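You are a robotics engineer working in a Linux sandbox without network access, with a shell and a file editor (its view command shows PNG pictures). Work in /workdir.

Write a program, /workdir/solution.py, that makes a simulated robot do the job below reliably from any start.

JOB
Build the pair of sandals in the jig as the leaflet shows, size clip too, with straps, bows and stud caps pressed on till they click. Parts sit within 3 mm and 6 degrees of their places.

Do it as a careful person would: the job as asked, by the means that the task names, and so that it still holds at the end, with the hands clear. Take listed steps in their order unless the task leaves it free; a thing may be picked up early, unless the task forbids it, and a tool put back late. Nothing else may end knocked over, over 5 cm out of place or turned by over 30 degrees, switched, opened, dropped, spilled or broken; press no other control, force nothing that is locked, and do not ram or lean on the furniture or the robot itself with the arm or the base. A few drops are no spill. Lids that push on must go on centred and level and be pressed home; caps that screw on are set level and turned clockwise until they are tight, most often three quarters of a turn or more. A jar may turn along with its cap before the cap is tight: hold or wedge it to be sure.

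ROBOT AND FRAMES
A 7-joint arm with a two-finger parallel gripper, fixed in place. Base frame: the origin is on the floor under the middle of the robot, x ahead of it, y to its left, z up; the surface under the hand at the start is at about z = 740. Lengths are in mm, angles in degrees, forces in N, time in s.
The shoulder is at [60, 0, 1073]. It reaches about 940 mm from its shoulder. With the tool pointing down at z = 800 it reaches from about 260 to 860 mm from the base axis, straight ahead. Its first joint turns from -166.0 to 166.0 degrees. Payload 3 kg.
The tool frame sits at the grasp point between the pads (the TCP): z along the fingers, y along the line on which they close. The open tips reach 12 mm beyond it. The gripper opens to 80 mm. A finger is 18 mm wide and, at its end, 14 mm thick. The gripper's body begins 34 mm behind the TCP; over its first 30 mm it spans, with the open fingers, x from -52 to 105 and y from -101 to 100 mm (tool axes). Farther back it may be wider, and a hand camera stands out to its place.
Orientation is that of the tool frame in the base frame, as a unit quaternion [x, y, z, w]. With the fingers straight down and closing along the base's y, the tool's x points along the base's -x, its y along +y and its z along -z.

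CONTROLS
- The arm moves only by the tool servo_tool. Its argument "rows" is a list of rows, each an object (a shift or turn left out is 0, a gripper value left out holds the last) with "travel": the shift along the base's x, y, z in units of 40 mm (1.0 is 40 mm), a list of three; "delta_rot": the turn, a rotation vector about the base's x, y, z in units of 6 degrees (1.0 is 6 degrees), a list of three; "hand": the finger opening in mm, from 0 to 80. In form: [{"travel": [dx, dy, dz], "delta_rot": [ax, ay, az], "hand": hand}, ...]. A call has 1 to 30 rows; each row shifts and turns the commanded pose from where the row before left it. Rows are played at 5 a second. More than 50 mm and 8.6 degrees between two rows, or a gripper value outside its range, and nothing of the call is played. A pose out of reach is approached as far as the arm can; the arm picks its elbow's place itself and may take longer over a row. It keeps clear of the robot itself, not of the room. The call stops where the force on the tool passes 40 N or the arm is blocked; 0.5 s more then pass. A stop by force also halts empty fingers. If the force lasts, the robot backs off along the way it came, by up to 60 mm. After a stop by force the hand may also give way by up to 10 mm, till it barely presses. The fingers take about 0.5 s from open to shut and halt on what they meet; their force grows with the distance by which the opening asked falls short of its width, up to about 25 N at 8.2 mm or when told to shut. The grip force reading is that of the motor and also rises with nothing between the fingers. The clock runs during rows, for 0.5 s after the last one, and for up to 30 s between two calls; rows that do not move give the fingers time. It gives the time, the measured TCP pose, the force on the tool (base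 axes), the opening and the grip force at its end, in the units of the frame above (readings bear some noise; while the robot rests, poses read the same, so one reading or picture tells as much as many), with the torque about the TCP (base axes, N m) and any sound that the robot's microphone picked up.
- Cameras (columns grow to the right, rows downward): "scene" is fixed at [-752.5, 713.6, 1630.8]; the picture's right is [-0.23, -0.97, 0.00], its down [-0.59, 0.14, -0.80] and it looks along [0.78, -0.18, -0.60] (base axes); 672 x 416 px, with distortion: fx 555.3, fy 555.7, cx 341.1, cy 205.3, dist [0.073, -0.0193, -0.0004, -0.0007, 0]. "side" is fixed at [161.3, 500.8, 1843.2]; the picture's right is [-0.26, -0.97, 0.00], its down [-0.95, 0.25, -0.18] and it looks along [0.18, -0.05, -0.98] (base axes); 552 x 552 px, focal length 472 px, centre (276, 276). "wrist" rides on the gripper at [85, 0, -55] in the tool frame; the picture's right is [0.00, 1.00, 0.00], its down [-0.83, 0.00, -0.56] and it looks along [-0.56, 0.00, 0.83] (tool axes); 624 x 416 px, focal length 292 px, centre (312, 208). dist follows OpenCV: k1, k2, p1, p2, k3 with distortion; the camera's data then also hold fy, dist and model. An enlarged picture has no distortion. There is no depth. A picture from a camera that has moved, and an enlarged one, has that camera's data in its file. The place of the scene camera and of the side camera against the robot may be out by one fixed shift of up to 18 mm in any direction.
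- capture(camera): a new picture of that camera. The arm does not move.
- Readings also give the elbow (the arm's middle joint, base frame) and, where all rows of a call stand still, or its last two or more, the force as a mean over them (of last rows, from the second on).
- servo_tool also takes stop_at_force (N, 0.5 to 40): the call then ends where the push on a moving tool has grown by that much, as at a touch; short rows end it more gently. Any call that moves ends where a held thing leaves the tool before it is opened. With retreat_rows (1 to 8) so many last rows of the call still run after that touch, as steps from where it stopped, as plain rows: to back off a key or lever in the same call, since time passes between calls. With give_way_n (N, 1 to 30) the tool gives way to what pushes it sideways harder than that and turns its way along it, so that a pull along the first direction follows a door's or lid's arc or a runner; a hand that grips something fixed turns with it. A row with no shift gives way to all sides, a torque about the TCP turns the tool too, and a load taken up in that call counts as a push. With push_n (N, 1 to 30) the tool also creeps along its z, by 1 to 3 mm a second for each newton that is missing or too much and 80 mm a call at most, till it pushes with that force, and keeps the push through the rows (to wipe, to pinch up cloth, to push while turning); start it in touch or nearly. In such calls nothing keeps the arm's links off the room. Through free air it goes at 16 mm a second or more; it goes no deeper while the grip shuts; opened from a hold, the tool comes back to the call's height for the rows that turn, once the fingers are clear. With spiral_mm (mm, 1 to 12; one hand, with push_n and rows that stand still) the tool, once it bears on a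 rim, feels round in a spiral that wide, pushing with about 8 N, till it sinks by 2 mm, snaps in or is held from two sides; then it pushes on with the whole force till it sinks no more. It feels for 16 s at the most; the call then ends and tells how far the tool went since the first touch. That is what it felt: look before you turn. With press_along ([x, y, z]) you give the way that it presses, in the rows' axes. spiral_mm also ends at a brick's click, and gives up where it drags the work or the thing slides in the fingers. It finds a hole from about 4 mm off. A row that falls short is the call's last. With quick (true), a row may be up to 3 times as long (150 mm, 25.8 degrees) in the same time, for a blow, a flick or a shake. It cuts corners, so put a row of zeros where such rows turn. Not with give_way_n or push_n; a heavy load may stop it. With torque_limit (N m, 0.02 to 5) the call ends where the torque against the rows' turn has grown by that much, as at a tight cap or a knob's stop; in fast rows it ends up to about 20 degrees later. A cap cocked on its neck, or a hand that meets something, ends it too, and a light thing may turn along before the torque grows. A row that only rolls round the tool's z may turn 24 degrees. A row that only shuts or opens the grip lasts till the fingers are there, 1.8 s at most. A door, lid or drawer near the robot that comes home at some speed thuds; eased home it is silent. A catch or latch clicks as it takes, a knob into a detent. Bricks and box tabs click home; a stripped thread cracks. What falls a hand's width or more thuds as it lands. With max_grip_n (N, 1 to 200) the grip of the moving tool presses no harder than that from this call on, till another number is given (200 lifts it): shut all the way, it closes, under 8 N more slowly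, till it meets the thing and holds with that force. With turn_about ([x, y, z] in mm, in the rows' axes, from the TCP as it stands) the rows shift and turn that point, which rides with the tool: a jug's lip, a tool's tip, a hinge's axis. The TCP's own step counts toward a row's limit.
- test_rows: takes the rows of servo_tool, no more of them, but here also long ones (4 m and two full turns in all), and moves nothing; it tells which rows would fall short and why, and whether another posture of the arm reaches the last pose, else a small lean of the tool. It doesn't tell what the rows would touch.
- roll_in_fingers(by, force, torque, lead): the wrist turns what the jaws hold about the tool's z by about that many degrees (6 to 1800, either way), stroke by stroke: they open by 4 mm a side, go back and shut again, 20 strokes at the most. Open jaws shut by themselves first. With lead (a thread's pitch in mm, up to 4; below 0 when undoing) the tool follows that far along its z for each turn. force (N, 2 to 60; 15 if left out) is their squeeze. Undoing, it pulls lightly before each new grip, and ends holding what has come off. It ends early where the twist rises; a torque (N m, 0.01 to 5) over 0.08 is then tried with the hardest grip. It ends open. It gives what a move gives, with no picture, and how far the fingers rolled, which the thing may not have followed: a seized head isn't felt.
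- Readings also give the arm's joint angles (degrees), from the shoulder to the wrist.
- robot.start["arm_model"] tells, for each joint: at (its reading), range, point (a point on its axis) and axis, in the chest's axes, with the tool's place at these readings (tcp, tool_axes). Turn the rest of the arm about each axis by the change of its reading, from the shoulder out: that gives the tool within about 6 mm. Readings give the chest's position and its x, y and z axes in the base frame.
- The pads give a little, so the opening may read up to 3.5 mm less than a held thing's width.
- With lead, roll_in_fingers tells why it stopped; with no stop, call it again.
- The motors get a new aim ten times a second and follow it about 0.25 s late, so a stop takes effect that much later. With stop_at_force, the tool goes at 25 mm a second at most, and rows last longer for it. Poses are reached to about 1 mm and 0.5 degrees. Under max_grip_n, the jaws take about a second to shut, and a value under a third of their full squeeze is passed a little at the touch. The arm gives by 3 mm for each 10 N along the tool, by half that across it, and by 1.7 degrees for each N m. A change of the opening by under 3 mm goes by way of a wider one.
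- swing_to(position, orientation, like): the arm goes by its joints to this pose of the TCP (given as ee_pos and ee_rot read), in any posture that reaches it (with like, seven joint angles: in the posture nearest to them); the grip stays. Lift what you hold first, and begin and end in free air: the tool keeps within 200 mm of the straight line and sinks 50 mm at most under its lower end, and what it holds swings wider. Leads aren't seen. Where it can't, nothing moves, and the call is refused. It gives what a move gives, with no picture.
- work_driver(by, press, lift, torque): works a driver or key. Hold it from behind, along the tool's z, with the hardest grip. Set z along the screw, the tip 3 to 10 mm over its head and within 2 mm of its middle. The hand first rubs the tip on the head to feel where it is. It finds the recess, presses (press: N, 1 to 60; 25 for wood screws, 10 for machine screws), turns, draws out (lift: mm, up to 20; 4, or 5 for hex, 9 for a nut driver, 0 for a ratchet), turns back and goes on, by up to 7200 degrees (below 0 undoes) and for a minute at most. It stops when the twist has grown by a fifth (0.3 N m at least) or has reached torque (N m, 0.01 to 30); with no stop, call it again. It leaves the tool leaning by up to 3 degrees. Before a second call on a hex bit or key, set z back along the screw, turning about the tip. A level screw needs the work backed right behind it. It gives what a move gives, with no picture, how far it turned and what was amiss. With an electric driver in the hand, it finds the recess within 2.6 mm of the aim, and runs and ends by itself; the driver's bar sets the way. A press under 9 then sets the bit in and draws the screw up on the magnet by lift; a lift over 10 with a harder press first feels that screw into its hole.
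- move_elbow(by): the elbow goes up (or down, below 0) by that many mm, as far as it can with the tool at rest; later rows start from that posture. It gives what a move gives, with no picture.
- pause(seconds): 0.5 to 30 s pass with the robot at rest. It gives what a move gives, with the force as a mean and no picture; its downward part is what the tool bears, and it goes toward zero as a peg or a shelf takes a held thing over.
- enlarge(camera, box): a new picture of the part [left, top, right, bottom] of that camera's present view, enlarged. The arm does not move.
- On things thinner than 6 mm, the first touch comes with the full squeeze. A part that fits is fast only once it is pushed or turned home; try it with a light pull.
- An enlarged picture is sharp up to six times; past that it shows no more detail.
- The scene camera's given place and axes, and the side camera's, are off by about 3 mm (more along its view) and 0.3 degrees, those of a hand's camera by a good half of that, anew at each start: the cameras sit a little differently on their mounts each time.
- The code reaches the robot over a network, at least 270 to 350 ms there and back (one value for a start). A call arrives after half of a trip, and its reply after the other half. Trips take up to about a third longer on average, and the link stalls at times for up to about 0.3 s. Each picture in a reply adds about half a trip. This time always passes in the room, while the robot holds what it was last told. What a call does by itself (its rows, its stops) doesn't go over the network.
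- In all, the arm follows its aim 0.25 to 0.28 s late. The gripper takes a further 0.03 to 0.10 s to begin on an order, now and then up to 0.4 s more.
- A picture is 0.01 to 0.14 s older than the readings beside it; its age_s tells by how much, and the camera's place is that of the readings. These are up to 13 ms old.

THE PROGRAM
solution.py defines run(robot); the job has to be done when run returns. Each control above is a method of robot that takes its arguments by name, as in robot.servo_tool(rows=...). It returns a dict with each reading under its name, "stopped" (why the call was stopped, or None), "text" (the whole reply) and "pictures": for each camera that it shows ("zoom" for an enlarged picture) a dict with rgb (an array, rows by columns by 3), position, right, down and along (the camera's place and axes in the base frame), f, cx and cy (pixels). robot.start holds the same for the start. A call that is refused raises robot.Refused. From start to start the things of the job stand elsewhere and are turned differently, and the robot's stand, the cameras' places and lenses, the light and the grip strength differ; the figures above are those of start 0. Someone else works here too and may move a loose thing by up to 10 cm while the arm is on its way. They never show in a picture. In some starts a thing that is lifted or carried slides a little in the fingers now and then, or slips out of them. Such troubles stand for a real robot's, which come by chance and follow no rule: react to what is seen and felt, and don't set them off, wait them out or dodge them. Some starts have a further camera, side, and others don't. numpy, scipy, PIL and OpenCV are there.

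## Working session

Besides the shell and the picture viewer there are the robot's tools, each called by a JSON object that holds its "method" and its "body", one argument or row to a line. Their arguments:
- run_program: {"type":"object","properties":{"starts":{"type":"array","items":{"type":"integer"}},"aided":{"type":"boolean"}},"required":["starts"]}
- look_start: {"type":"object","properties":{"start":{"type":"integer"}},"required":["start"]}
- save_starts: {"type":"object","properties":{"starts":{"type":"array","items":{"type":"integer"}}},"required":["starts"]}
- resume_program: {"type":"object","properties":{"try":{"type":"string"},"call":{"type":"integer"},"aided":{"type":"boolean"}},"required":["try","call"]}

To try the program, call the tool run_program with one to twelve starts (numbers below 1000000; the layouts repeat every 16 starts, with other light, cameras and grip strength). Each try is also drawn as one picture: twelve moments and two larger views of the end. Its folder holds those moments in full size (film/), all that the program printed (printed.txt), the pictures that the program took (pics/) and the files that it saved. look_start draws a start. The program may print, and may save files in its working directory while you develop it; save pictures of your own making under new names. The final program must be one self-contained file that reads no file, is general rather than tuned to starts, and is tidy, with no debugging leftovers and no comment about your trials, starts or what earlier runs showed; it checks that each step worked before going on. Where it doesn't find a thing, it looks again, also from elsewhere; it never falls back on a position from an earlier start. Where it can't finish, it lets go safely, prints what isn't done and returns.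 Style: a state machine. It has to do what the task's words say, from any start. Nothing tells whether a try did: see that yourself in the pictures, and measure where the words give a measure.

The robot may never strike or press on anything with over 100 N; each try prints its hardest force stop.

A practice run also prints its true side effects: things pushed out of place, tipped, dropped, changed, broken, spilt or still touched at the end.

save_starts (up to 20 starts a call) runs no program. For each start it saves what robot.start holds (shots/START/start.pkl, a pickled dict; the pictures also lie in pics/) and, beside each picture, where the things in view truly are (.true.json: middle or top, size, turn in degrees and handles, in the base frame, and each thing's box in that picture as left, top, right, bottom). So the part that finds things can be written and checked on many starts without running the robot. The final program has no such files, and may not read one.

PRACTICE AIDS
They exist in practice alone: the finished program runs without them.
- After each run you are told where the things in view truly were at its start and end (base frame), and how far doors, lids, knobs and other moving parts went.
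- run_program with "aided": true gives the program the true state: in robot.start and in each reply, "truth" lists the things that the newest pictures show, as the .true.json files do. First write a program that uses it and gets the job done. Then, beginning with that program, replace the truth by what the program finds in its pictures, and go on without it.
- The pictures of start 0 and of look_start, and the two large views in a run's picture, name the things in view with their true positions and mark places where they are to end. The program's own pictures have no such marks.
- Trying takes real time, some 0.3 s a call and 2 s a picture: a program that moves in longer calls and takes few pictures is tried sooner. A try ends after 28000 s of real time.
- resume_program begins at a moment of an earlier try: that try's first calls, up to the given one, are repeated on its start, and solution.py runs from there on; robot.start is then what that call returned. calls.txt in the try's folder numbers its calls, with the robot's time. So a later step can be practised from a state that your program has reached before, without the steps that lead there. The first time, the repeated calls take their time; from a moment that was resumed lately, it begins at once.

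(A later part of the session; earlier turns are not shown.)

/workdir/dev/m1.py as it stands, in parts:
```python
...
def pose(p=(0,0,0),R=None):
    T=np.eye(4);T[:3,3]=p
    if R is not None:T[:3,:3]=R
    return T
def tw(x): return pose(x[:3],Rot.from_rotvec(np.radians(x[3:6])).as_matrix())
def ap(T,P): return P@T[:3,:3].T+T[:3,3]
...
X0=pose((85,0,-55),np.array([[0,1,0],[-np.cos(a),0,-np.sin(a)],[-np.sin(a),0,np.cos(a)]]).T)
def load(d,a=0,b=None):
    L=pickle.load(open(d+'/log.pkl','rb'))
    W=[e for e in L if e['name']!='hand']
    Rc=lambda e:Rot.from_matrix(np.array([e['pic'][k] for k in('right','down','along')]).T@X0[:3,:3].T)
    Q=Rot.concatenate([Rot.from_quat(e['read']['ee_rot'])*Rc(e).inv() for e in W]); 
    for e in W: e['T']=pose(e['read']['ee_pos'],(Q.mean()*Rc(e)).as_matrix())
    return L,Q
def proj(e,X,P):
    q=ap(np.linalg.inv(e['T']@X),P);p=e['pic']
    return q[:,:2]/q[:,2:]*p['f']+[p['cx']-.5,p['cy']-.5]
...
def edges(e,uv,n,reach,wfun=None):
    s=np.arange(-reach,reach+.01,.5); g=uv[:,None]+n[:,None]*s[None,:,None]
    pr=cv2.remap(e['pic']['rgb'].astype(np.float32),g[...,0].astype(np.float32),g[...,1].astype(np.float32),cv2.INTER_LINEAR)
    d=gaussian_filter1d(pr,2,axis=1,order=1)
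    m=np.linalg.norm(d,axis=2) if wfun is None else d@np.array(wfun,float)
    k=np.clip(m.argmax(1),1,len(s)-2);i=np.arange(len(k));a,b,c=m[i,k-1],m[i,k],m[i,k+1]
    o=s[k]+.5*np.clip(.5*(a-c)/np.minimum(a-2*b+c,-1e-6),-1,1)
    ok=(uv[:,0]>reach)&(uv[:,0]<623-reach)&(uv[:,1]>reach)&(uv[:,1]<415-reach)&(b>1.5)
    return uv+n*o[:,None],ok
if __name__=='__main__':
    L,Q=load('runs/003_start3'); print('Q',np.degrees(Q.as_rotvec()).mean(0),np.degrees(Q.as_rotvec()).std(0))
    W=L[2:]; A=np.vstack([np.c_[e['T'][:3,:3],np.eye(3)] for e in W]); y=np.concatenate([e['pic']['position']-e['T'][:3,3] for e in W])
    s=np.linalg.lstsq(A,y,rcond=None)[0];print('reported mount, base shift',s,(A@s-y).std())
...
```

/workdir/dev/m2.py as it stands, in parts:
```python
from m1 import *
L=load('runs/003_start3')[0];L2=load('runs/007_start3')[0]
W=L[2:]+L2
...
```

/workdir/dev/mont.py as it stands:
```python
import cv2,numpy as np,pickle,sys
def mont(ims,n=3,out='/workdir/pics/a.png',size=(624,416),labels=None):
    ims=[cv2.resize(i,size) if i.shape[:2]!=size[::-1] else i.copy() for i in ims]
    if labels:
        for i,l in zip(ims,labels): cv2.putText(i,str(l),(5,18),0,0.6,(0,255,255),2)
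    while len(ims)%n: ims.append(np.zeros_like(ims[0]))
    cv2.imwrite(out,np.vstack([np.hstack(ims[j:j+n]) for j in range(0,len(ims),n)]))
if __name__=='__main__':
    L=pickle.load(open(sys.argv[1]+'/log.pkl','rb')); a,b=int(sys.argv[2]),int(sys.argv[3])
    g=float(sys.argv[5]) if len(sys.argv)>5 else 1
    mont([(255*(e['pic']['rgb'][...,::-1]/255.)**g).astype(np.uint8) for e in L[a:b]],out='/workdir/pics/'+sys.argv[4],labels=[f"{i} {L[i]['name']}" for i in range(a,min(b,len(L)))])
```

View /workdir/pics/a.png

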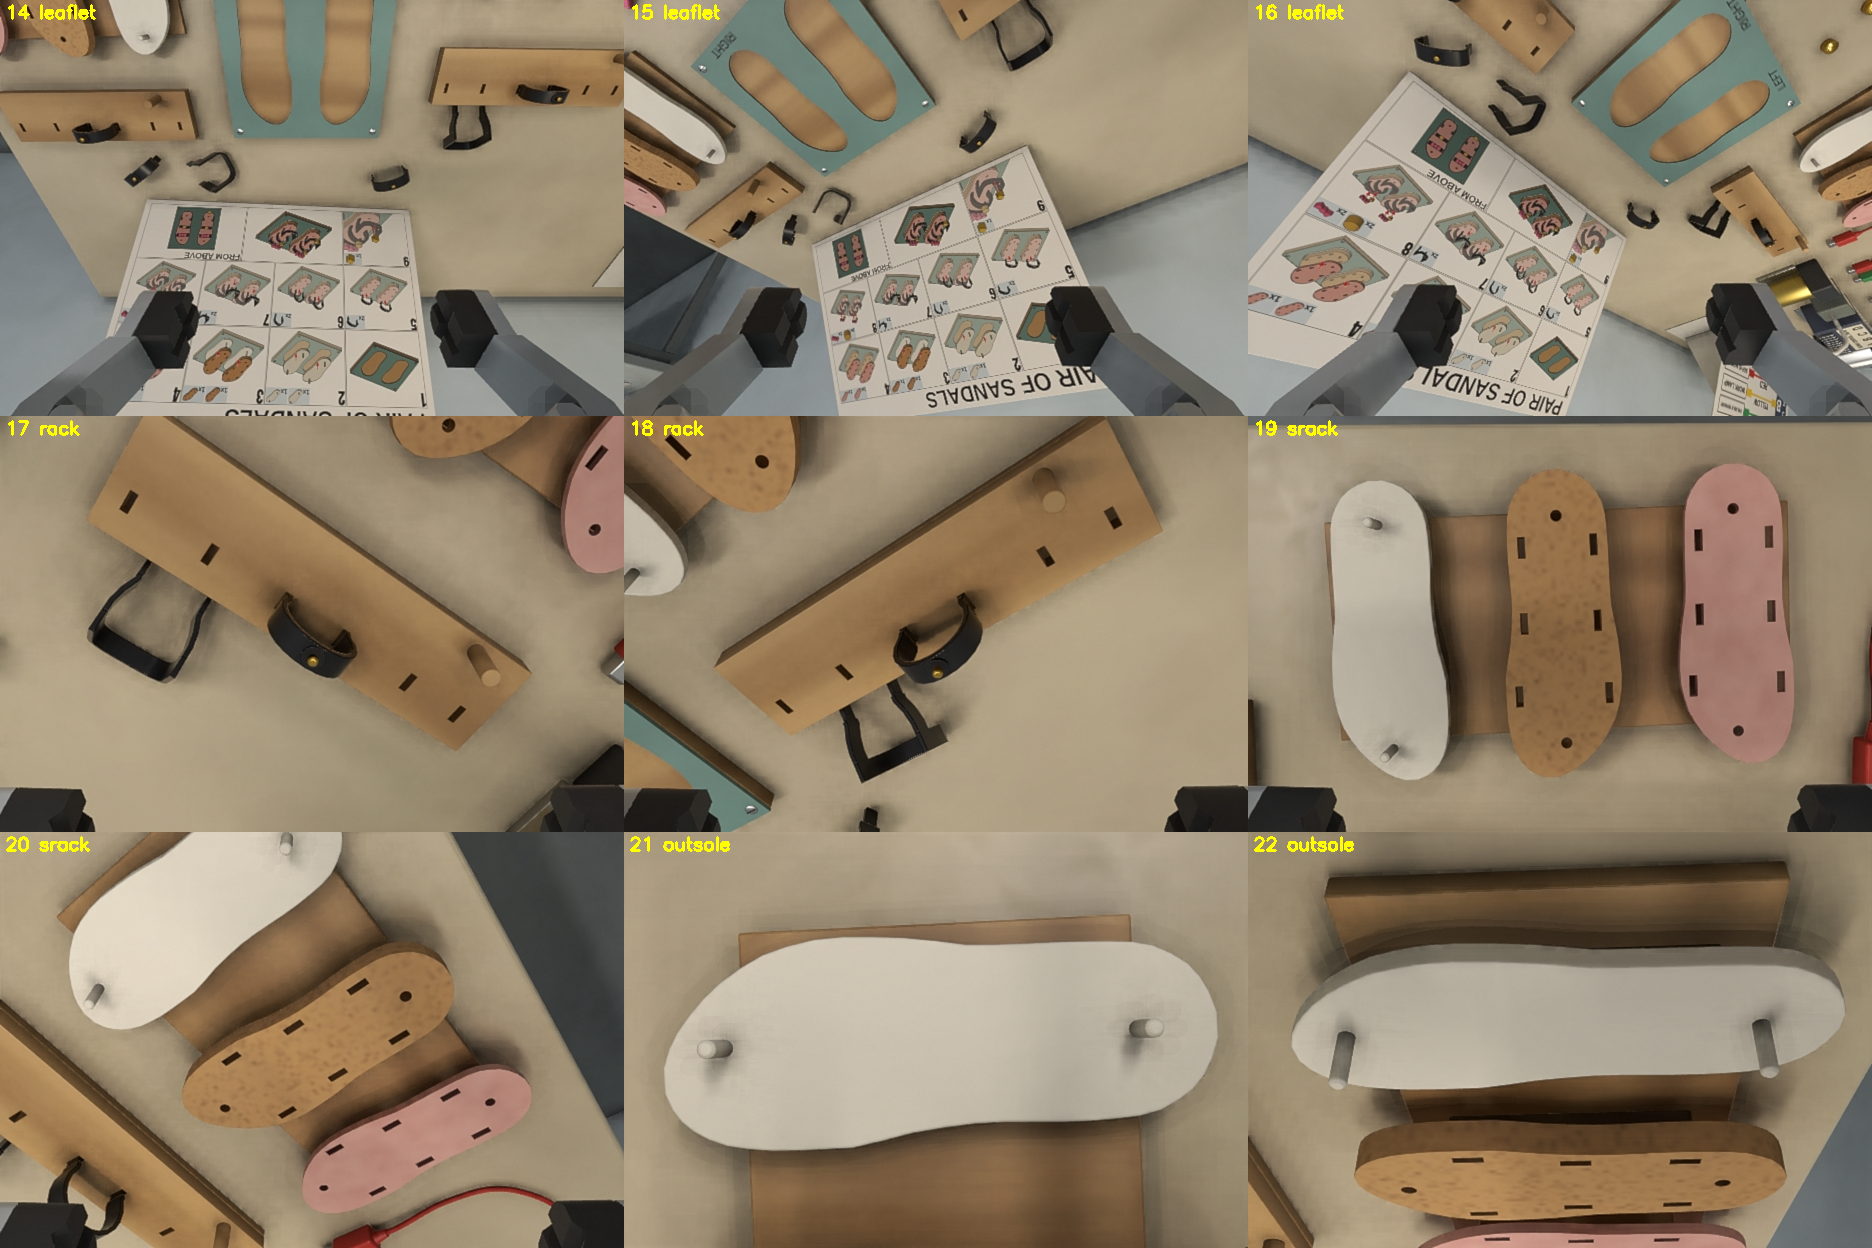

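View /workdir/pics/b.png

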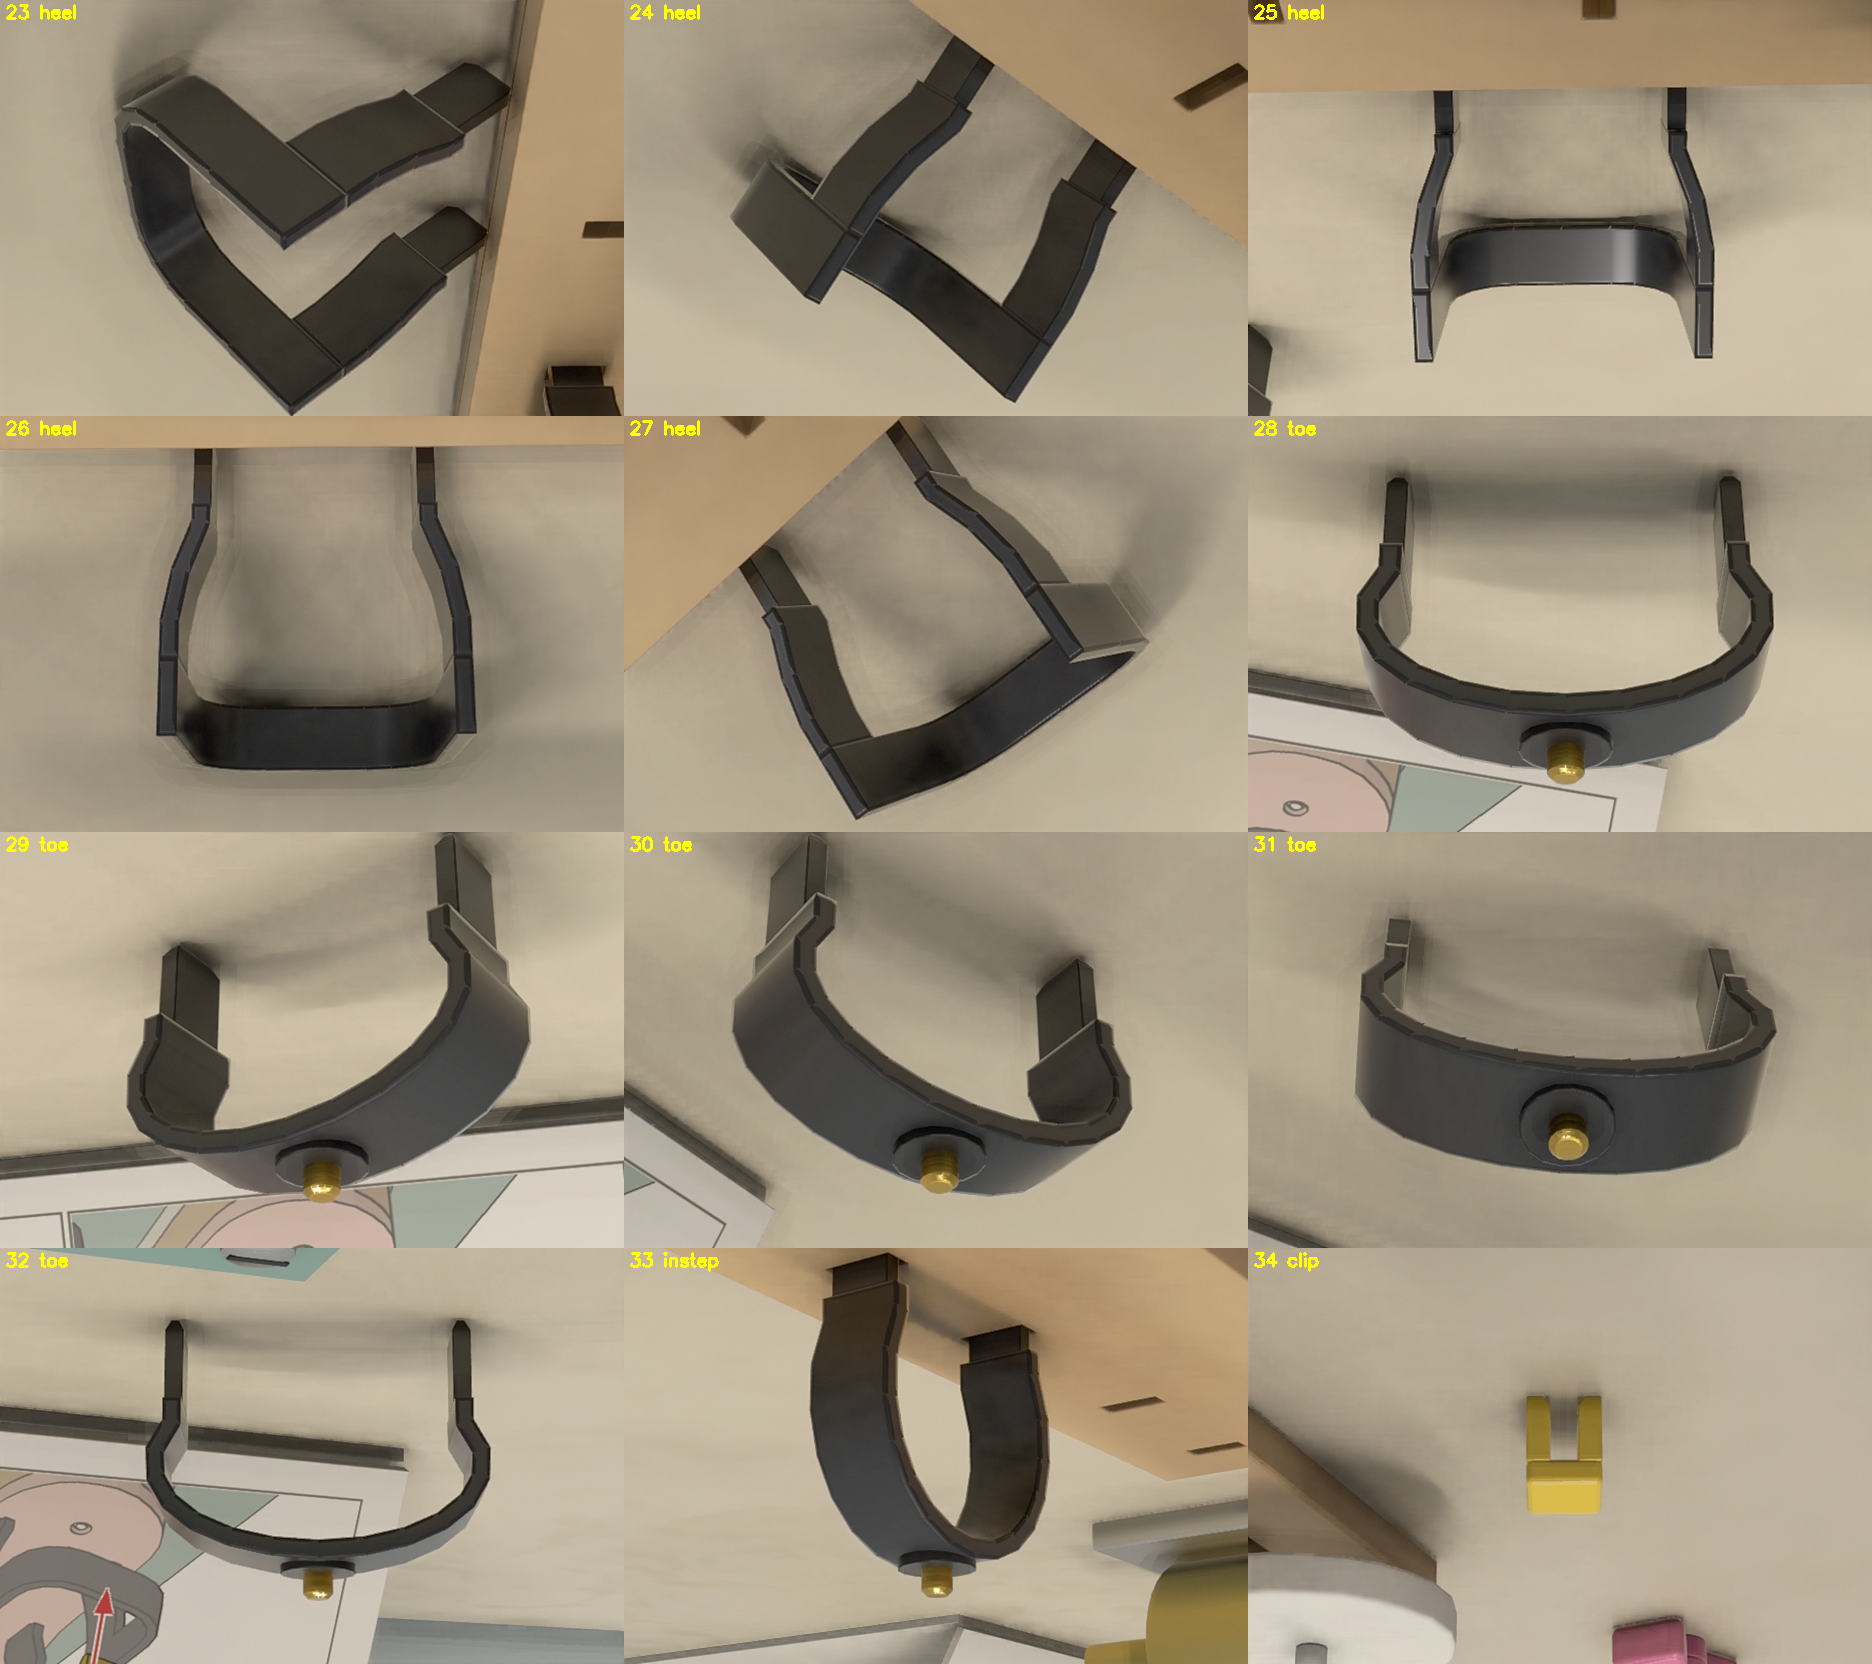

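```bash
cd /workdir; python3 dev/m2.py
```

```text
ee [473.76 502.   754.72 -45.01  97.98  97.95  -0.75  -0.03   4.21  -0.    -0.01   0.23] [0.48 0.17 0.34 0.28 0.7  1.2  0.3  0.38 0.61 0.4  0.35 0.15 0.53 0.25 0.15 0.32 0.14 0.34 0.3  0.5 ]
cam [474.03 500.97 754.43 -45.01  98.12  98.1   -1.2    0.2    3.76   0.04   0.07   0.25] [0.11 0.09 0.18 0.33 0.17 0.16 0.11 0.07 0.18 0.17 0.08 0.21 0.49 0.2  0.28 0.24 0.14 0.21 0.16 0.35]
mix [473.98 502.12 754.51 -44.98  98.02  98.04  -1.29   0.35   4.2    0.1    0.08   0.23] [0.46 0.08 0.35 0.09 0.15 0.8  0.37 0.22 0.1  0.46 0.34 0.24 0.2  0.17 0.14 0.22 0.09 0.19 0.22 0.26]
rot [-0.01 -0.01  0.02  0.01 -0.06  0.06] [0.05 0.06 0.09]
rot [-0.01 -0.01  0.02  0.01 -0.06  0.06 -0.01 -0.    0.01 -0.   -0.    0.01  0.01  0.01 -0.01] [0.05 0.06 0.09]
pos [ 0.04  0.01  0.19 -0.07 -1.25 -0.2 ] [0.26 0.25 0.28]
pos [ 0.03  0.02  0.18 -0.07 -1.25 -0.22  0.    0.02 -0.02  0.04 -0.01  0.03  0.09  0.03 -0.03] [0.26 0.24 0.26]
```

```bash
cd /workdir; cat > dev/m3.py <<'E'
from m1 import *
from mont import mont
L=load('runs/003_start3')[0];L2=load('runs/007_start3')[0];L4=load('runs/004_start3')[0]
Rc=lambda e:Rot.from_matrix(np.array([e['pic'][k] for k in('right','down','along')]).T@X0[:3,:3].T).as_matrix()
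for e in L[2:]+L2+L4[:5]: e['T']=pose(e['pic']['position']-Rc(e)@X0[:3,3],Rc(e))
X=X0@tw([-1.2,0.2,3.76,0.04,0.07,0.25])
def sil(e,S,T,step=3,X=X):
    """index pairs, fractions and normals of points on the outline of convex solids"""
    m=np.zeros((416,624),np.uint8);H=[];o=0;UV=[]
    for s in S:
        uv=proj(e,X,ap(T,s));h=cv2.convexHull(uv.astype(np.float32),returnPoints=False)[:,0]
        cv2.fillConvexPoly(m,np.round(uv[h]*16).astype(np.int32),1,shift=4);H.append(np.c_[h,np.roll(h,-1)]+o);o+=len(s);UV.append(uv)
    H=np.vstack(H);UV=np.vstack(UV);d=UV[H[:,1]]-UV[H[:,0]];l=np.linalg.norm(d,axis=1);k=np.round(l/step).astype(int)
    i=np.repeat(np.arange(len(H)),k);t=(np.arange(len(i))-np.repeat(np.cumsum(k)-k,k)+.5)/k[i]
    uv=UV[H[i,0]]+d[i]*t[:,None];n=np.c_[d[i,1],-d[i,0]]/l[i,None];ok=np.ones(len(i),bool)
    for r in(2,5):
        q=np.round(uv+n*r).astype(int).clip(0,[623,415]);ok&=m[q[:,1],q[:,0]]==0
    return H[i[ok]],t[ok],uv[ok],n[ok]
def fit(build,th,groups,reaches=(14,8,5,3,3),sig=2.,out='a.png',tilt=None,wfun=None):
    th0=np.array(th,float);nt=len(th0);V=[(g,e) for g,(T,es) in enumerate(groups) for e in es];ng=len(groups)
    x=np.r_[th0,np.zeros(6*ng+3*len(V))]
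    Tv=lambda x,j:pose(x[nt+6*ng+3*j:][:3])@groups[V[j][0]][0]@tw(x[nt+6*V[j][0]:][:6])
    for reach in reaches:
        C=[]
        for j,(g,e) in enumerate(V):
            H,t,uv,n=sil(e,build(x[:nt]),Tv(x,j));E,ok=edges(e,uv,n,reach,wfun);C.append((H[ok],t[ok,None],n[ok],E[ok]))
        def res(x):
            P=np.vstack(build(x[:nt]))
            return [((proj(V[j][1],X,ap(Tv(x,j),P[H[:,0]]*(1-t)+P[H[:,1]]*t))-E)*n).sum(1) for j,(H,t,n,E) in enumerate(C)]
        for it in range(4):
            r=np.concatenate(res(x));w=1/np.sqrt(1+(r/(reach/5))**2)
            J=np.array([(np.concatenate(res(x+1e-3*np.eye(len(x))[k]))-r)/1e-3 for k in range(len(x))]).T
            pr=np.r_[np.ones(nt)*2/sig,np.tile([.01,.01,.01,tilt or .01,tilt or .01,.3],ng),np.ones(3*len(V))*15]
            x=x-np.linalg.lstsq(np.r_[J*w[:,None],np.diag(pr)],np.r_[r*w,pr*(x-np.r_[th0,np.zeros(len(x)-nt)])],rcond=None)[0]
    print('theta',np.round(x[:nt],2).tolist());print('res',np.array([np.median(abs(r)) for r in res(x)]))
    for g in range(ng):
        T=groups[g][0]@tw(x[nt+6*g:][:6]);print('pose',T[:3,3],Rot.from_matrix(T[:3,:3]).as_euler('ZXY',degrees=True),'lowest',ap(T,np.vstack(build(x[:nt])))[:,2].min().round(2))
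    ims=[]
    for j,(g,e) in enumerate(V):
        im=(255*(e['pic']['rgb'][...,::-1]/255)**.7).astype(np.uint8);uv=np.round(sil(e,build(x[:nt]),Tv(x,j),2)[2]).astype(int).clip(0,[623,415]);im[uv[:,1],uv[:,0]]=(0,0,255);ims.append(im)
    return x[:nt],ims
def box(x0,x1,y0,y1,z0,z1): return np.array([[x,y,z] for x in(x0,x1) for y in(y0,y1) for z in(z0,z1)],float)
def lathe(prof,n=20):
    a=np.arange(n)*2*np.pi/n;return np.vstack([np.c_[r*np.cos(a),r*np.sin(a),a*0+z] for r,z in prof])
def tab(c,t,w,h,cx,cy,cz): return np.r_[box(c-t/2,c+t/2,-w/2,w/2,cz,h),box(c-t/2+cx,c+t/2-cx,-w/2+cy,w/2-cy,0,0)[::2]]
def band(P,t):
    d=np.diff(P,axis=0);d/=np.linalg.norm(d,axis=1)[:,None];n=np.c_[d[:,1],-d[:,0]]*t/2
    return [np.array([P[i]-n[i],P[i]+n[i],P[i+1]-n[i],P[i+1]+n[i]]+([P[i+1]-n[i+1],P[i+1]+n[i+1]] if i+1<len(n) else [])) for i in range(len(n))]
def arch(th):
    c,t,w,h,cx,cy,cz,bt,bw,rb,zb,rs,zs,cs,top=th[:15]
    P=np.r_[[[c,h]],np.reshape(th[15:],(-1,2)),[[0,top]]]
    S=[tab(c,t,w,h,cx,cy,cz)]+[np.array([[x,y,z] for x,z in q for y in(-bw/2,bw/2)]) for q in band(P,bt)]
    return S+[s*[-1,1,1] for s in S]+[lathe([(rb,top),(rb,zb)]),lathe([(rs,zb),(rs,zs-cs),(rs-cs,zs)])]
def heel(th):
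    c,t,w,h,cx,cy,cz,bt,bw,z0,z1,xw,yb=th[:13]
    P=np.r_[[[c,h]],np.reshape(th[13:19],(-1,2)),[[xw,z0]]]
    S=[tab(c,t,w,h,cx,cy,cz)]+[np.array([[x,y,z] for x,z in q for y in(-bw/2,bw/2)]) for q in band(P,bt)]
    P=np.r_[[[xw,bw/2],[xw,th[19]]],np.reshape(th[21:],(-1,2)),[[th[20],yb],[0,yb]]]
    S+=[np.array([[x,y,z] for x,y in q for z in(z0,z1)]) for q in band(P,bt)]
    return S+[s*[-1,1,1] for s in S]
def E(p,yaw,tilt=0): return pose(p,Rot.from_euler('ZX',[yaw,tilt],degrees=True).as_matrix())
if __name__=='__main__':
    a=np.radians([0,15,30,45,60,75]);dk=(.58,.58,.58)
    th,i1=fit(arch,[22.5,2.6,10,14,.7,1,1.5,2.6,16,5.5,39,2.2,44,.7,36.5,22.5,17.5,25.2,21]+list(np.c_[25.2*np.cos(a)**.9,24+12.5*np.sin(a)].ravel()),
        [(E([499,698,739.8],155),L2[28:33]),(E([744,437,739.8],-10),L[31:33])],reaches=(14,10,8,5,3,3),tilt=30,wfun=dk)
    th,i2=fit(arch,[18.5,2.6,10,14,.7,1,1.5,2.6,14,5.5,51,2.2,56,.7,48.5,18.5,17.5,20.5,23]+list(np.c_[21.2*np.cos(a),29+19.5*np.sin(a)].ravel()),
        [(E([298,725,745.8],-46),L[23:26]+[L2[33],L2[17],L2[18]])],reaches=(14,10,8,5,3,3),wfun=dk)
    def H(c,yaw): return E(c,yaw,49)@pose([0,15,-25.5])
    th,i3=fit(heel,[18,2.6,10,14,.7,1,1.5,2.6,14,39,51,22.7,-35.7,18,17,21,25,22.7,34,-24,11,21,-30,17,-34],
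        [(H([383,712,748],134),L2[23:28]),(H([679,506,748],-117),L[26:30])],reaches=(24,14,10,8,5,3,3),wfun=dk)
    mont([i1[0],i1[1],i2[0],i2[3],i3[0],i3[6]])
E
python3 dev/m3.py
```

```text
theta [22.82, 2.93, 9.86, 13.77, 0.74, 1.05, 1.56, 2.81, 15.81, 6.97, 39.89, 1.65, 43.31, -0.79, 37.65, 22.8, 17.68, 25.28, 22.04, 25.14, 25.76, 24.73, 26.87, 22.94, 30.07, 19.09, 33.21, 13.68, 35.61, 7.11, 37.12]
res [0.27 0.27 0.24 0.35 0.23 0.46 0.39]
pose [499.39 698.52 739.98] [154.76  -0.04   0.01] lowest 739.97
pose [743.86 437.18 740.16] [-10.33  -0.01   0.01] lowest 740.16
theta [18.55, 2.76, 9.95, 12.51, 1.47, 1.99, 5.11, 2.76, 13.49, 5.95, 50.86, 2.34, 54.88, 0.74, 48.42, 18.48, 16.23, 21.17, 23.78, 21.1, 29.41, 20.23, 34.24, 18.26, 38.7, 15.2, 42.35, 11.53, 45.32, 5.91, 47.66]
res [0.27 0.4  0.25 0.24 0.63 0.59]
pose [298.42 724.76 747.15] [-45.62   0.09   0.06] lowest 747.13
theta [17.98, 2.96, 9.79, 13.95, 0.87, 1.22, 1.82, 2.86, 13.78, 38.97, 50.64, 22.48, -35.94, 18.0, 16.89, 20.99, 24.86, 22.5, 33.0, -23.42, 10.79, 21.12, -28.78, 16.68, -33.68]
res [0.24 0.2  0.25 0.21 0.15 0.26 0.29 0.38 0.39]
pose [362.59 691.17 742.74] [134.35  49.06  -0.  ] lowest 739.96
pose [704.97 493.13 742.92] [-117.     49.09    0.13] lowest 740.12
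```

View /workdir/pics/a.png

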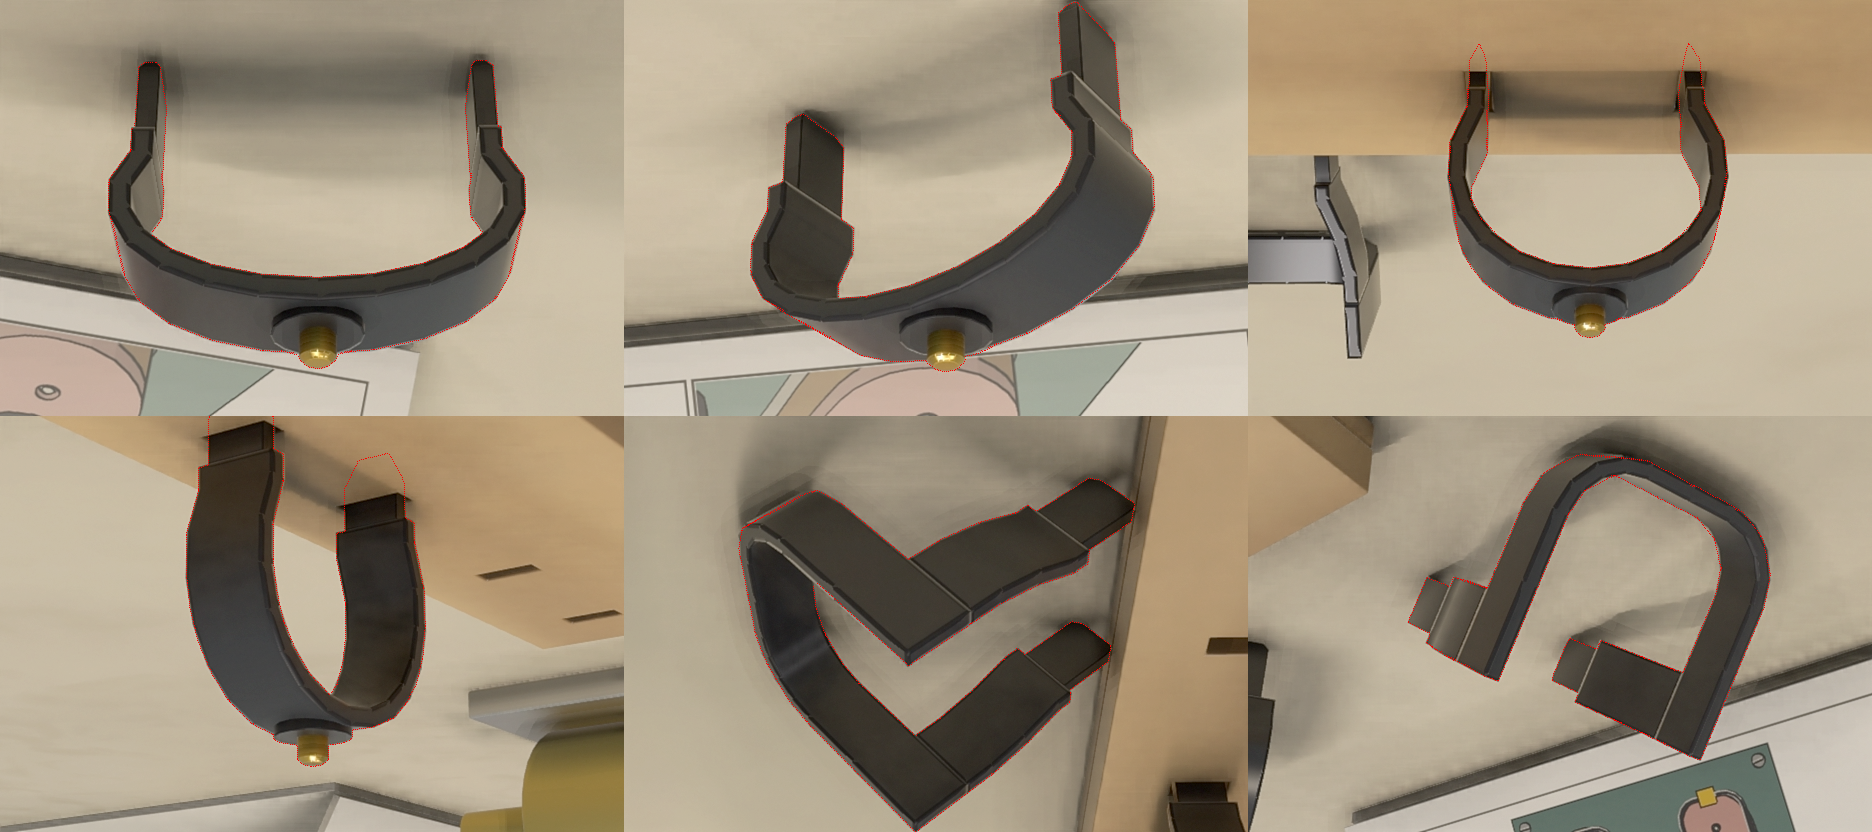

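```bash
cd /workdir; sed -i "s|pr=cv2.remap(e\['pic'\]\['rgb'\].astype(np.float32)|pr=cv2.remap((300*(e['pic']['rgb']/255.)**2.2).astype(np.float32)|; s|(b>1.5)|(b>0.7)|" dev/m1.py; python3 dev/m2.py | grep cam; cat > dev/m4.py <<'E'
from m3 import *
dk=(.58,.58,.58)
th,i1=fit(lambda t:arch(np.r_[t[:9],7,t[9],2.5,t[10],.8,t[11:]]),[22.8,3,10,14,.8,1,1.6,3,16,40,44,37.65, 22.8, 17.68, 25.28, 22.04, 25.14, 25.76, 22.94, 30.07, 19.09, 33.21, 13.68, 35.61, 7.11, 37.12],
        [(E([499.4,698.5,740],154.76),L2[28:33]),(E([743.86,437.18,740.1],-10.33),L[31:33])],reaches=(5,3,3),tilt=30,wfun=dk)
th,i2=fit(lambda t:arch(np.r_[t[0],3,10,14,.8,1,1.6,t[1:3],6,t[3],2.5,t[4],.8,t[5:]]),[18.5,3,14,52,56,49.7,18.5,17.5,21.1,25,21.1,30.6,20.2,35.4,18.3,39.9,15.2,43.6,11.5,46.5,5.9,48.9],
        [(E([298.4,724.8,746],-45.6),L[23:26]+[L2[33],L2[17],L2[18]])],reaches=(5,3,3),wfun=dk)
th,i3=fit(heel,[18,3,10,14,.8,1,1.6,3,14,39,50.8,22.5,-36,18,17,21,25,22.5,33,-23.4,10.8,21.1,-28.8,16.7,-33.7],
        [(E([362.6,691.2,742.7],134.35,49.06),L2[23:28]),(E([705,493.1,742.9],-117,49.1),L[26:30])],reaches=(5,3,3),wfun=dk)
def bow(t):
    L_,W,w0,h,r,H,c,c2,z0=t
    o=[(4,w0),(L_-1.6,W),(L_-.5,W-.45),(L_,W-1.5)];i=[(4,w0-c),(L_-1.6,W-c),(L_-c,W-1.5)]
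    s=np.array([[x,k*y,z] for k in(-1,1) for q,zs in((o,(z0+c,h-c)),(i,(z0,h))) for x,y in q for z in zs])
    return [s,s*[-1,1,1],lathe([(r,0),(r,H-c2),(r-.3*c2,H-.3*c2),(r-c2,H)])]
th,i4=fit(bow,[16,7.5,3.7,8,5.8,11,.6,2,0],[(E([411,321.3,740],-37),L[18:21])],reaches=(14,10,8,5,3,3),tilt=30,wfun=(0,1,0),sig=.7)
cap=lambda t:[lathe([(t[0],0),(t[0],t[1]),(6,t[2]),(4.5,t[3]),(2.3,t[4])])]
th,i5=fit(cap,[7,8,9.3,10.5,11.3],[(E([309,401.5,740],0),L[21:23]+L[3:8])],reaches=(8,5,3,3),tilt=30,wfun=(-.3,-.3,1),sig=.5)
def clip(t):
    a,b,g,h,H,c=t
    leg=np.r_[box(-a,a,g,b,1.2,h),box(-a,a,g+.8,b,0,0)]
    return [leg,leg*[1,-1,1],np.r_[box(-a,a,-b,b,h,H-c),box(-a+c,a-c,-b+c,b-c,H,H)]]
th,i6=fit(clip,[6,5.5,2,11,14,.5],[(E([476,237.3,740],115),L[14:18]+[L2[34]])],reaches=(14,10,8,5,3,3),tilt=30,wfun=(-.2,0,1))
def sole(t): return [box(k*x-t[6],k*x+t[6],y-t[7],y+t[7],0,0)[::2] for x,y in np.reshape(t[:6],(3,2)) for k in(-1,1)]+[lathe([(t[8],0)])+[t[10]*(k>0),k*t[9],0] for k in(-1,1)]
th,i7=fit(sole,[22.8,32,18.5,-5,18,-43,2,5.5,2.9,57.5,0],[(E([668,194.3,765],-44),L[12:14]),(E([603,257.3,772],-44),L[10:12]),(E([182,593.3,772],-43),L2[19:21]),(E([116,654.3,765],-43),L2[19:21])],reaches=(10,8,5,3,3),wfun=dk,tilt=30)
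mont([i4[0],i4[2],i5[0],i6[0],i7[0],i7[3]])
E
python3 dev/m4.py
```

```text
cam [474.01 500.97 754.76 -45.01  98.07  98.06  -1.12   0.21   3.67   0.03   0.06   0.25] [0.15 0.1  0.17 0.27 0.15 0.13 0.11 0.08 0.14 0.14 0.05 0.23 0.4  0.16 0.3  0.25 0.12 0.2  0.18 0.33]
theta [22.82, 2.96, 9.91, 13.92, 0.87, 1.23, 1.75, 2.88, 15.89, 40.12, 44.31, 37.89, 22.81, 17.92, 25.28, 22.29, 25.11, 26.37, 23.01, 30.21, 19.11, 33.42, 13.68, 35.85, 7.14, 37.36]
res [0.23 0.21 0.19 0.56 0.19 0.44 0.3 ]
pose [499.38 698.51 739.76] [154.76  -0.05  -0.  ] lowest 739.76
pose [743.9  437.21 739.86] [-10.3   -0.01   0.02] lowest 739.85
theta [18.5, 2.84, 13.55, 52.26, 56.23, 49.81, 18.53, 17.78, 21.16, 25.13, 21.09, 31.12, 20.25, 35.58, 18.01, 40.49, 15.35, 43.61, 11.66, 46.65, 5.95, 49.07]
res [0.28 0.57 0.21 0.24 0.66 0.61]
pose [298.49 724.67 745.76] [-45.61   0.07  -0.17] lowest 745.7
theta [17.98, 2.99, 9.85, 13.93, 0.88, 1.2, 1.81, 2.9, 13.88, 38.96, 50.72, 22.49, -35.94, 18.0, 16.93, 20.98, 24.88, 22.5, 32.98, -23.38, 10.68, 21.1, -28.81, 16.51, -33.84]
res [0.22 0.19 0.22 0.2  0.13 0.22 0.24 0.39 0.39]
pose [362.57 691.15 742.71] [134.34  49.06   0.01] lowest 739.9
pose [705.   493.12 742.88] [-116.98   49.08    0.12] lowest 740.05
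theta [15.77, 7.49, 3.63, 9.38, 5.74, 11.94, 0.29, 1.34, -0.77]
res [0.36 0.19 0.8 ]
pose [411.07 321.04 738.51] [-37.2    0.02  -0.03] lowest 737.73
theta [6.99, 8.18, 9.25, 10.39, 11.3]
res [0.42 0.3  0.85 0.77 0.73 0.3  0.62]
pose [309.16 400.67 740.28] [-1.85  0.    0.  ] lowest 740.28
theta [5.92, 5.48, 2.08, 10.42, 14.13, 1.07]
res [0.28 0.31 0.25 0.28 0.21]
pose [476.12 236.86 739.91] [114.78  -0.01   0.  ] lowest 739.91
theta [22.81, 32.5, 18.51, -4.53, 18.0, -42.52, 1.99, 5.48, 2.91, 57.53, 0.02]
res [0.37 0.27 0.24 0.28 0.14 0.18 0.19 0.17]
pose [670.1  195.88 764.69] [-43.66   0.01  -0.01] lowest 764.68
pose [604.79 258.26 771.64] [-43.64   0.    -0.  ] lowest 771.64
pose [184.1  594.91 771.81] [-42.58  -0.    -0.  ] lowest 771.81
pose [117.9  655.79 764.77] [-42.55   0.    -0.  ] lowest 764.77
```

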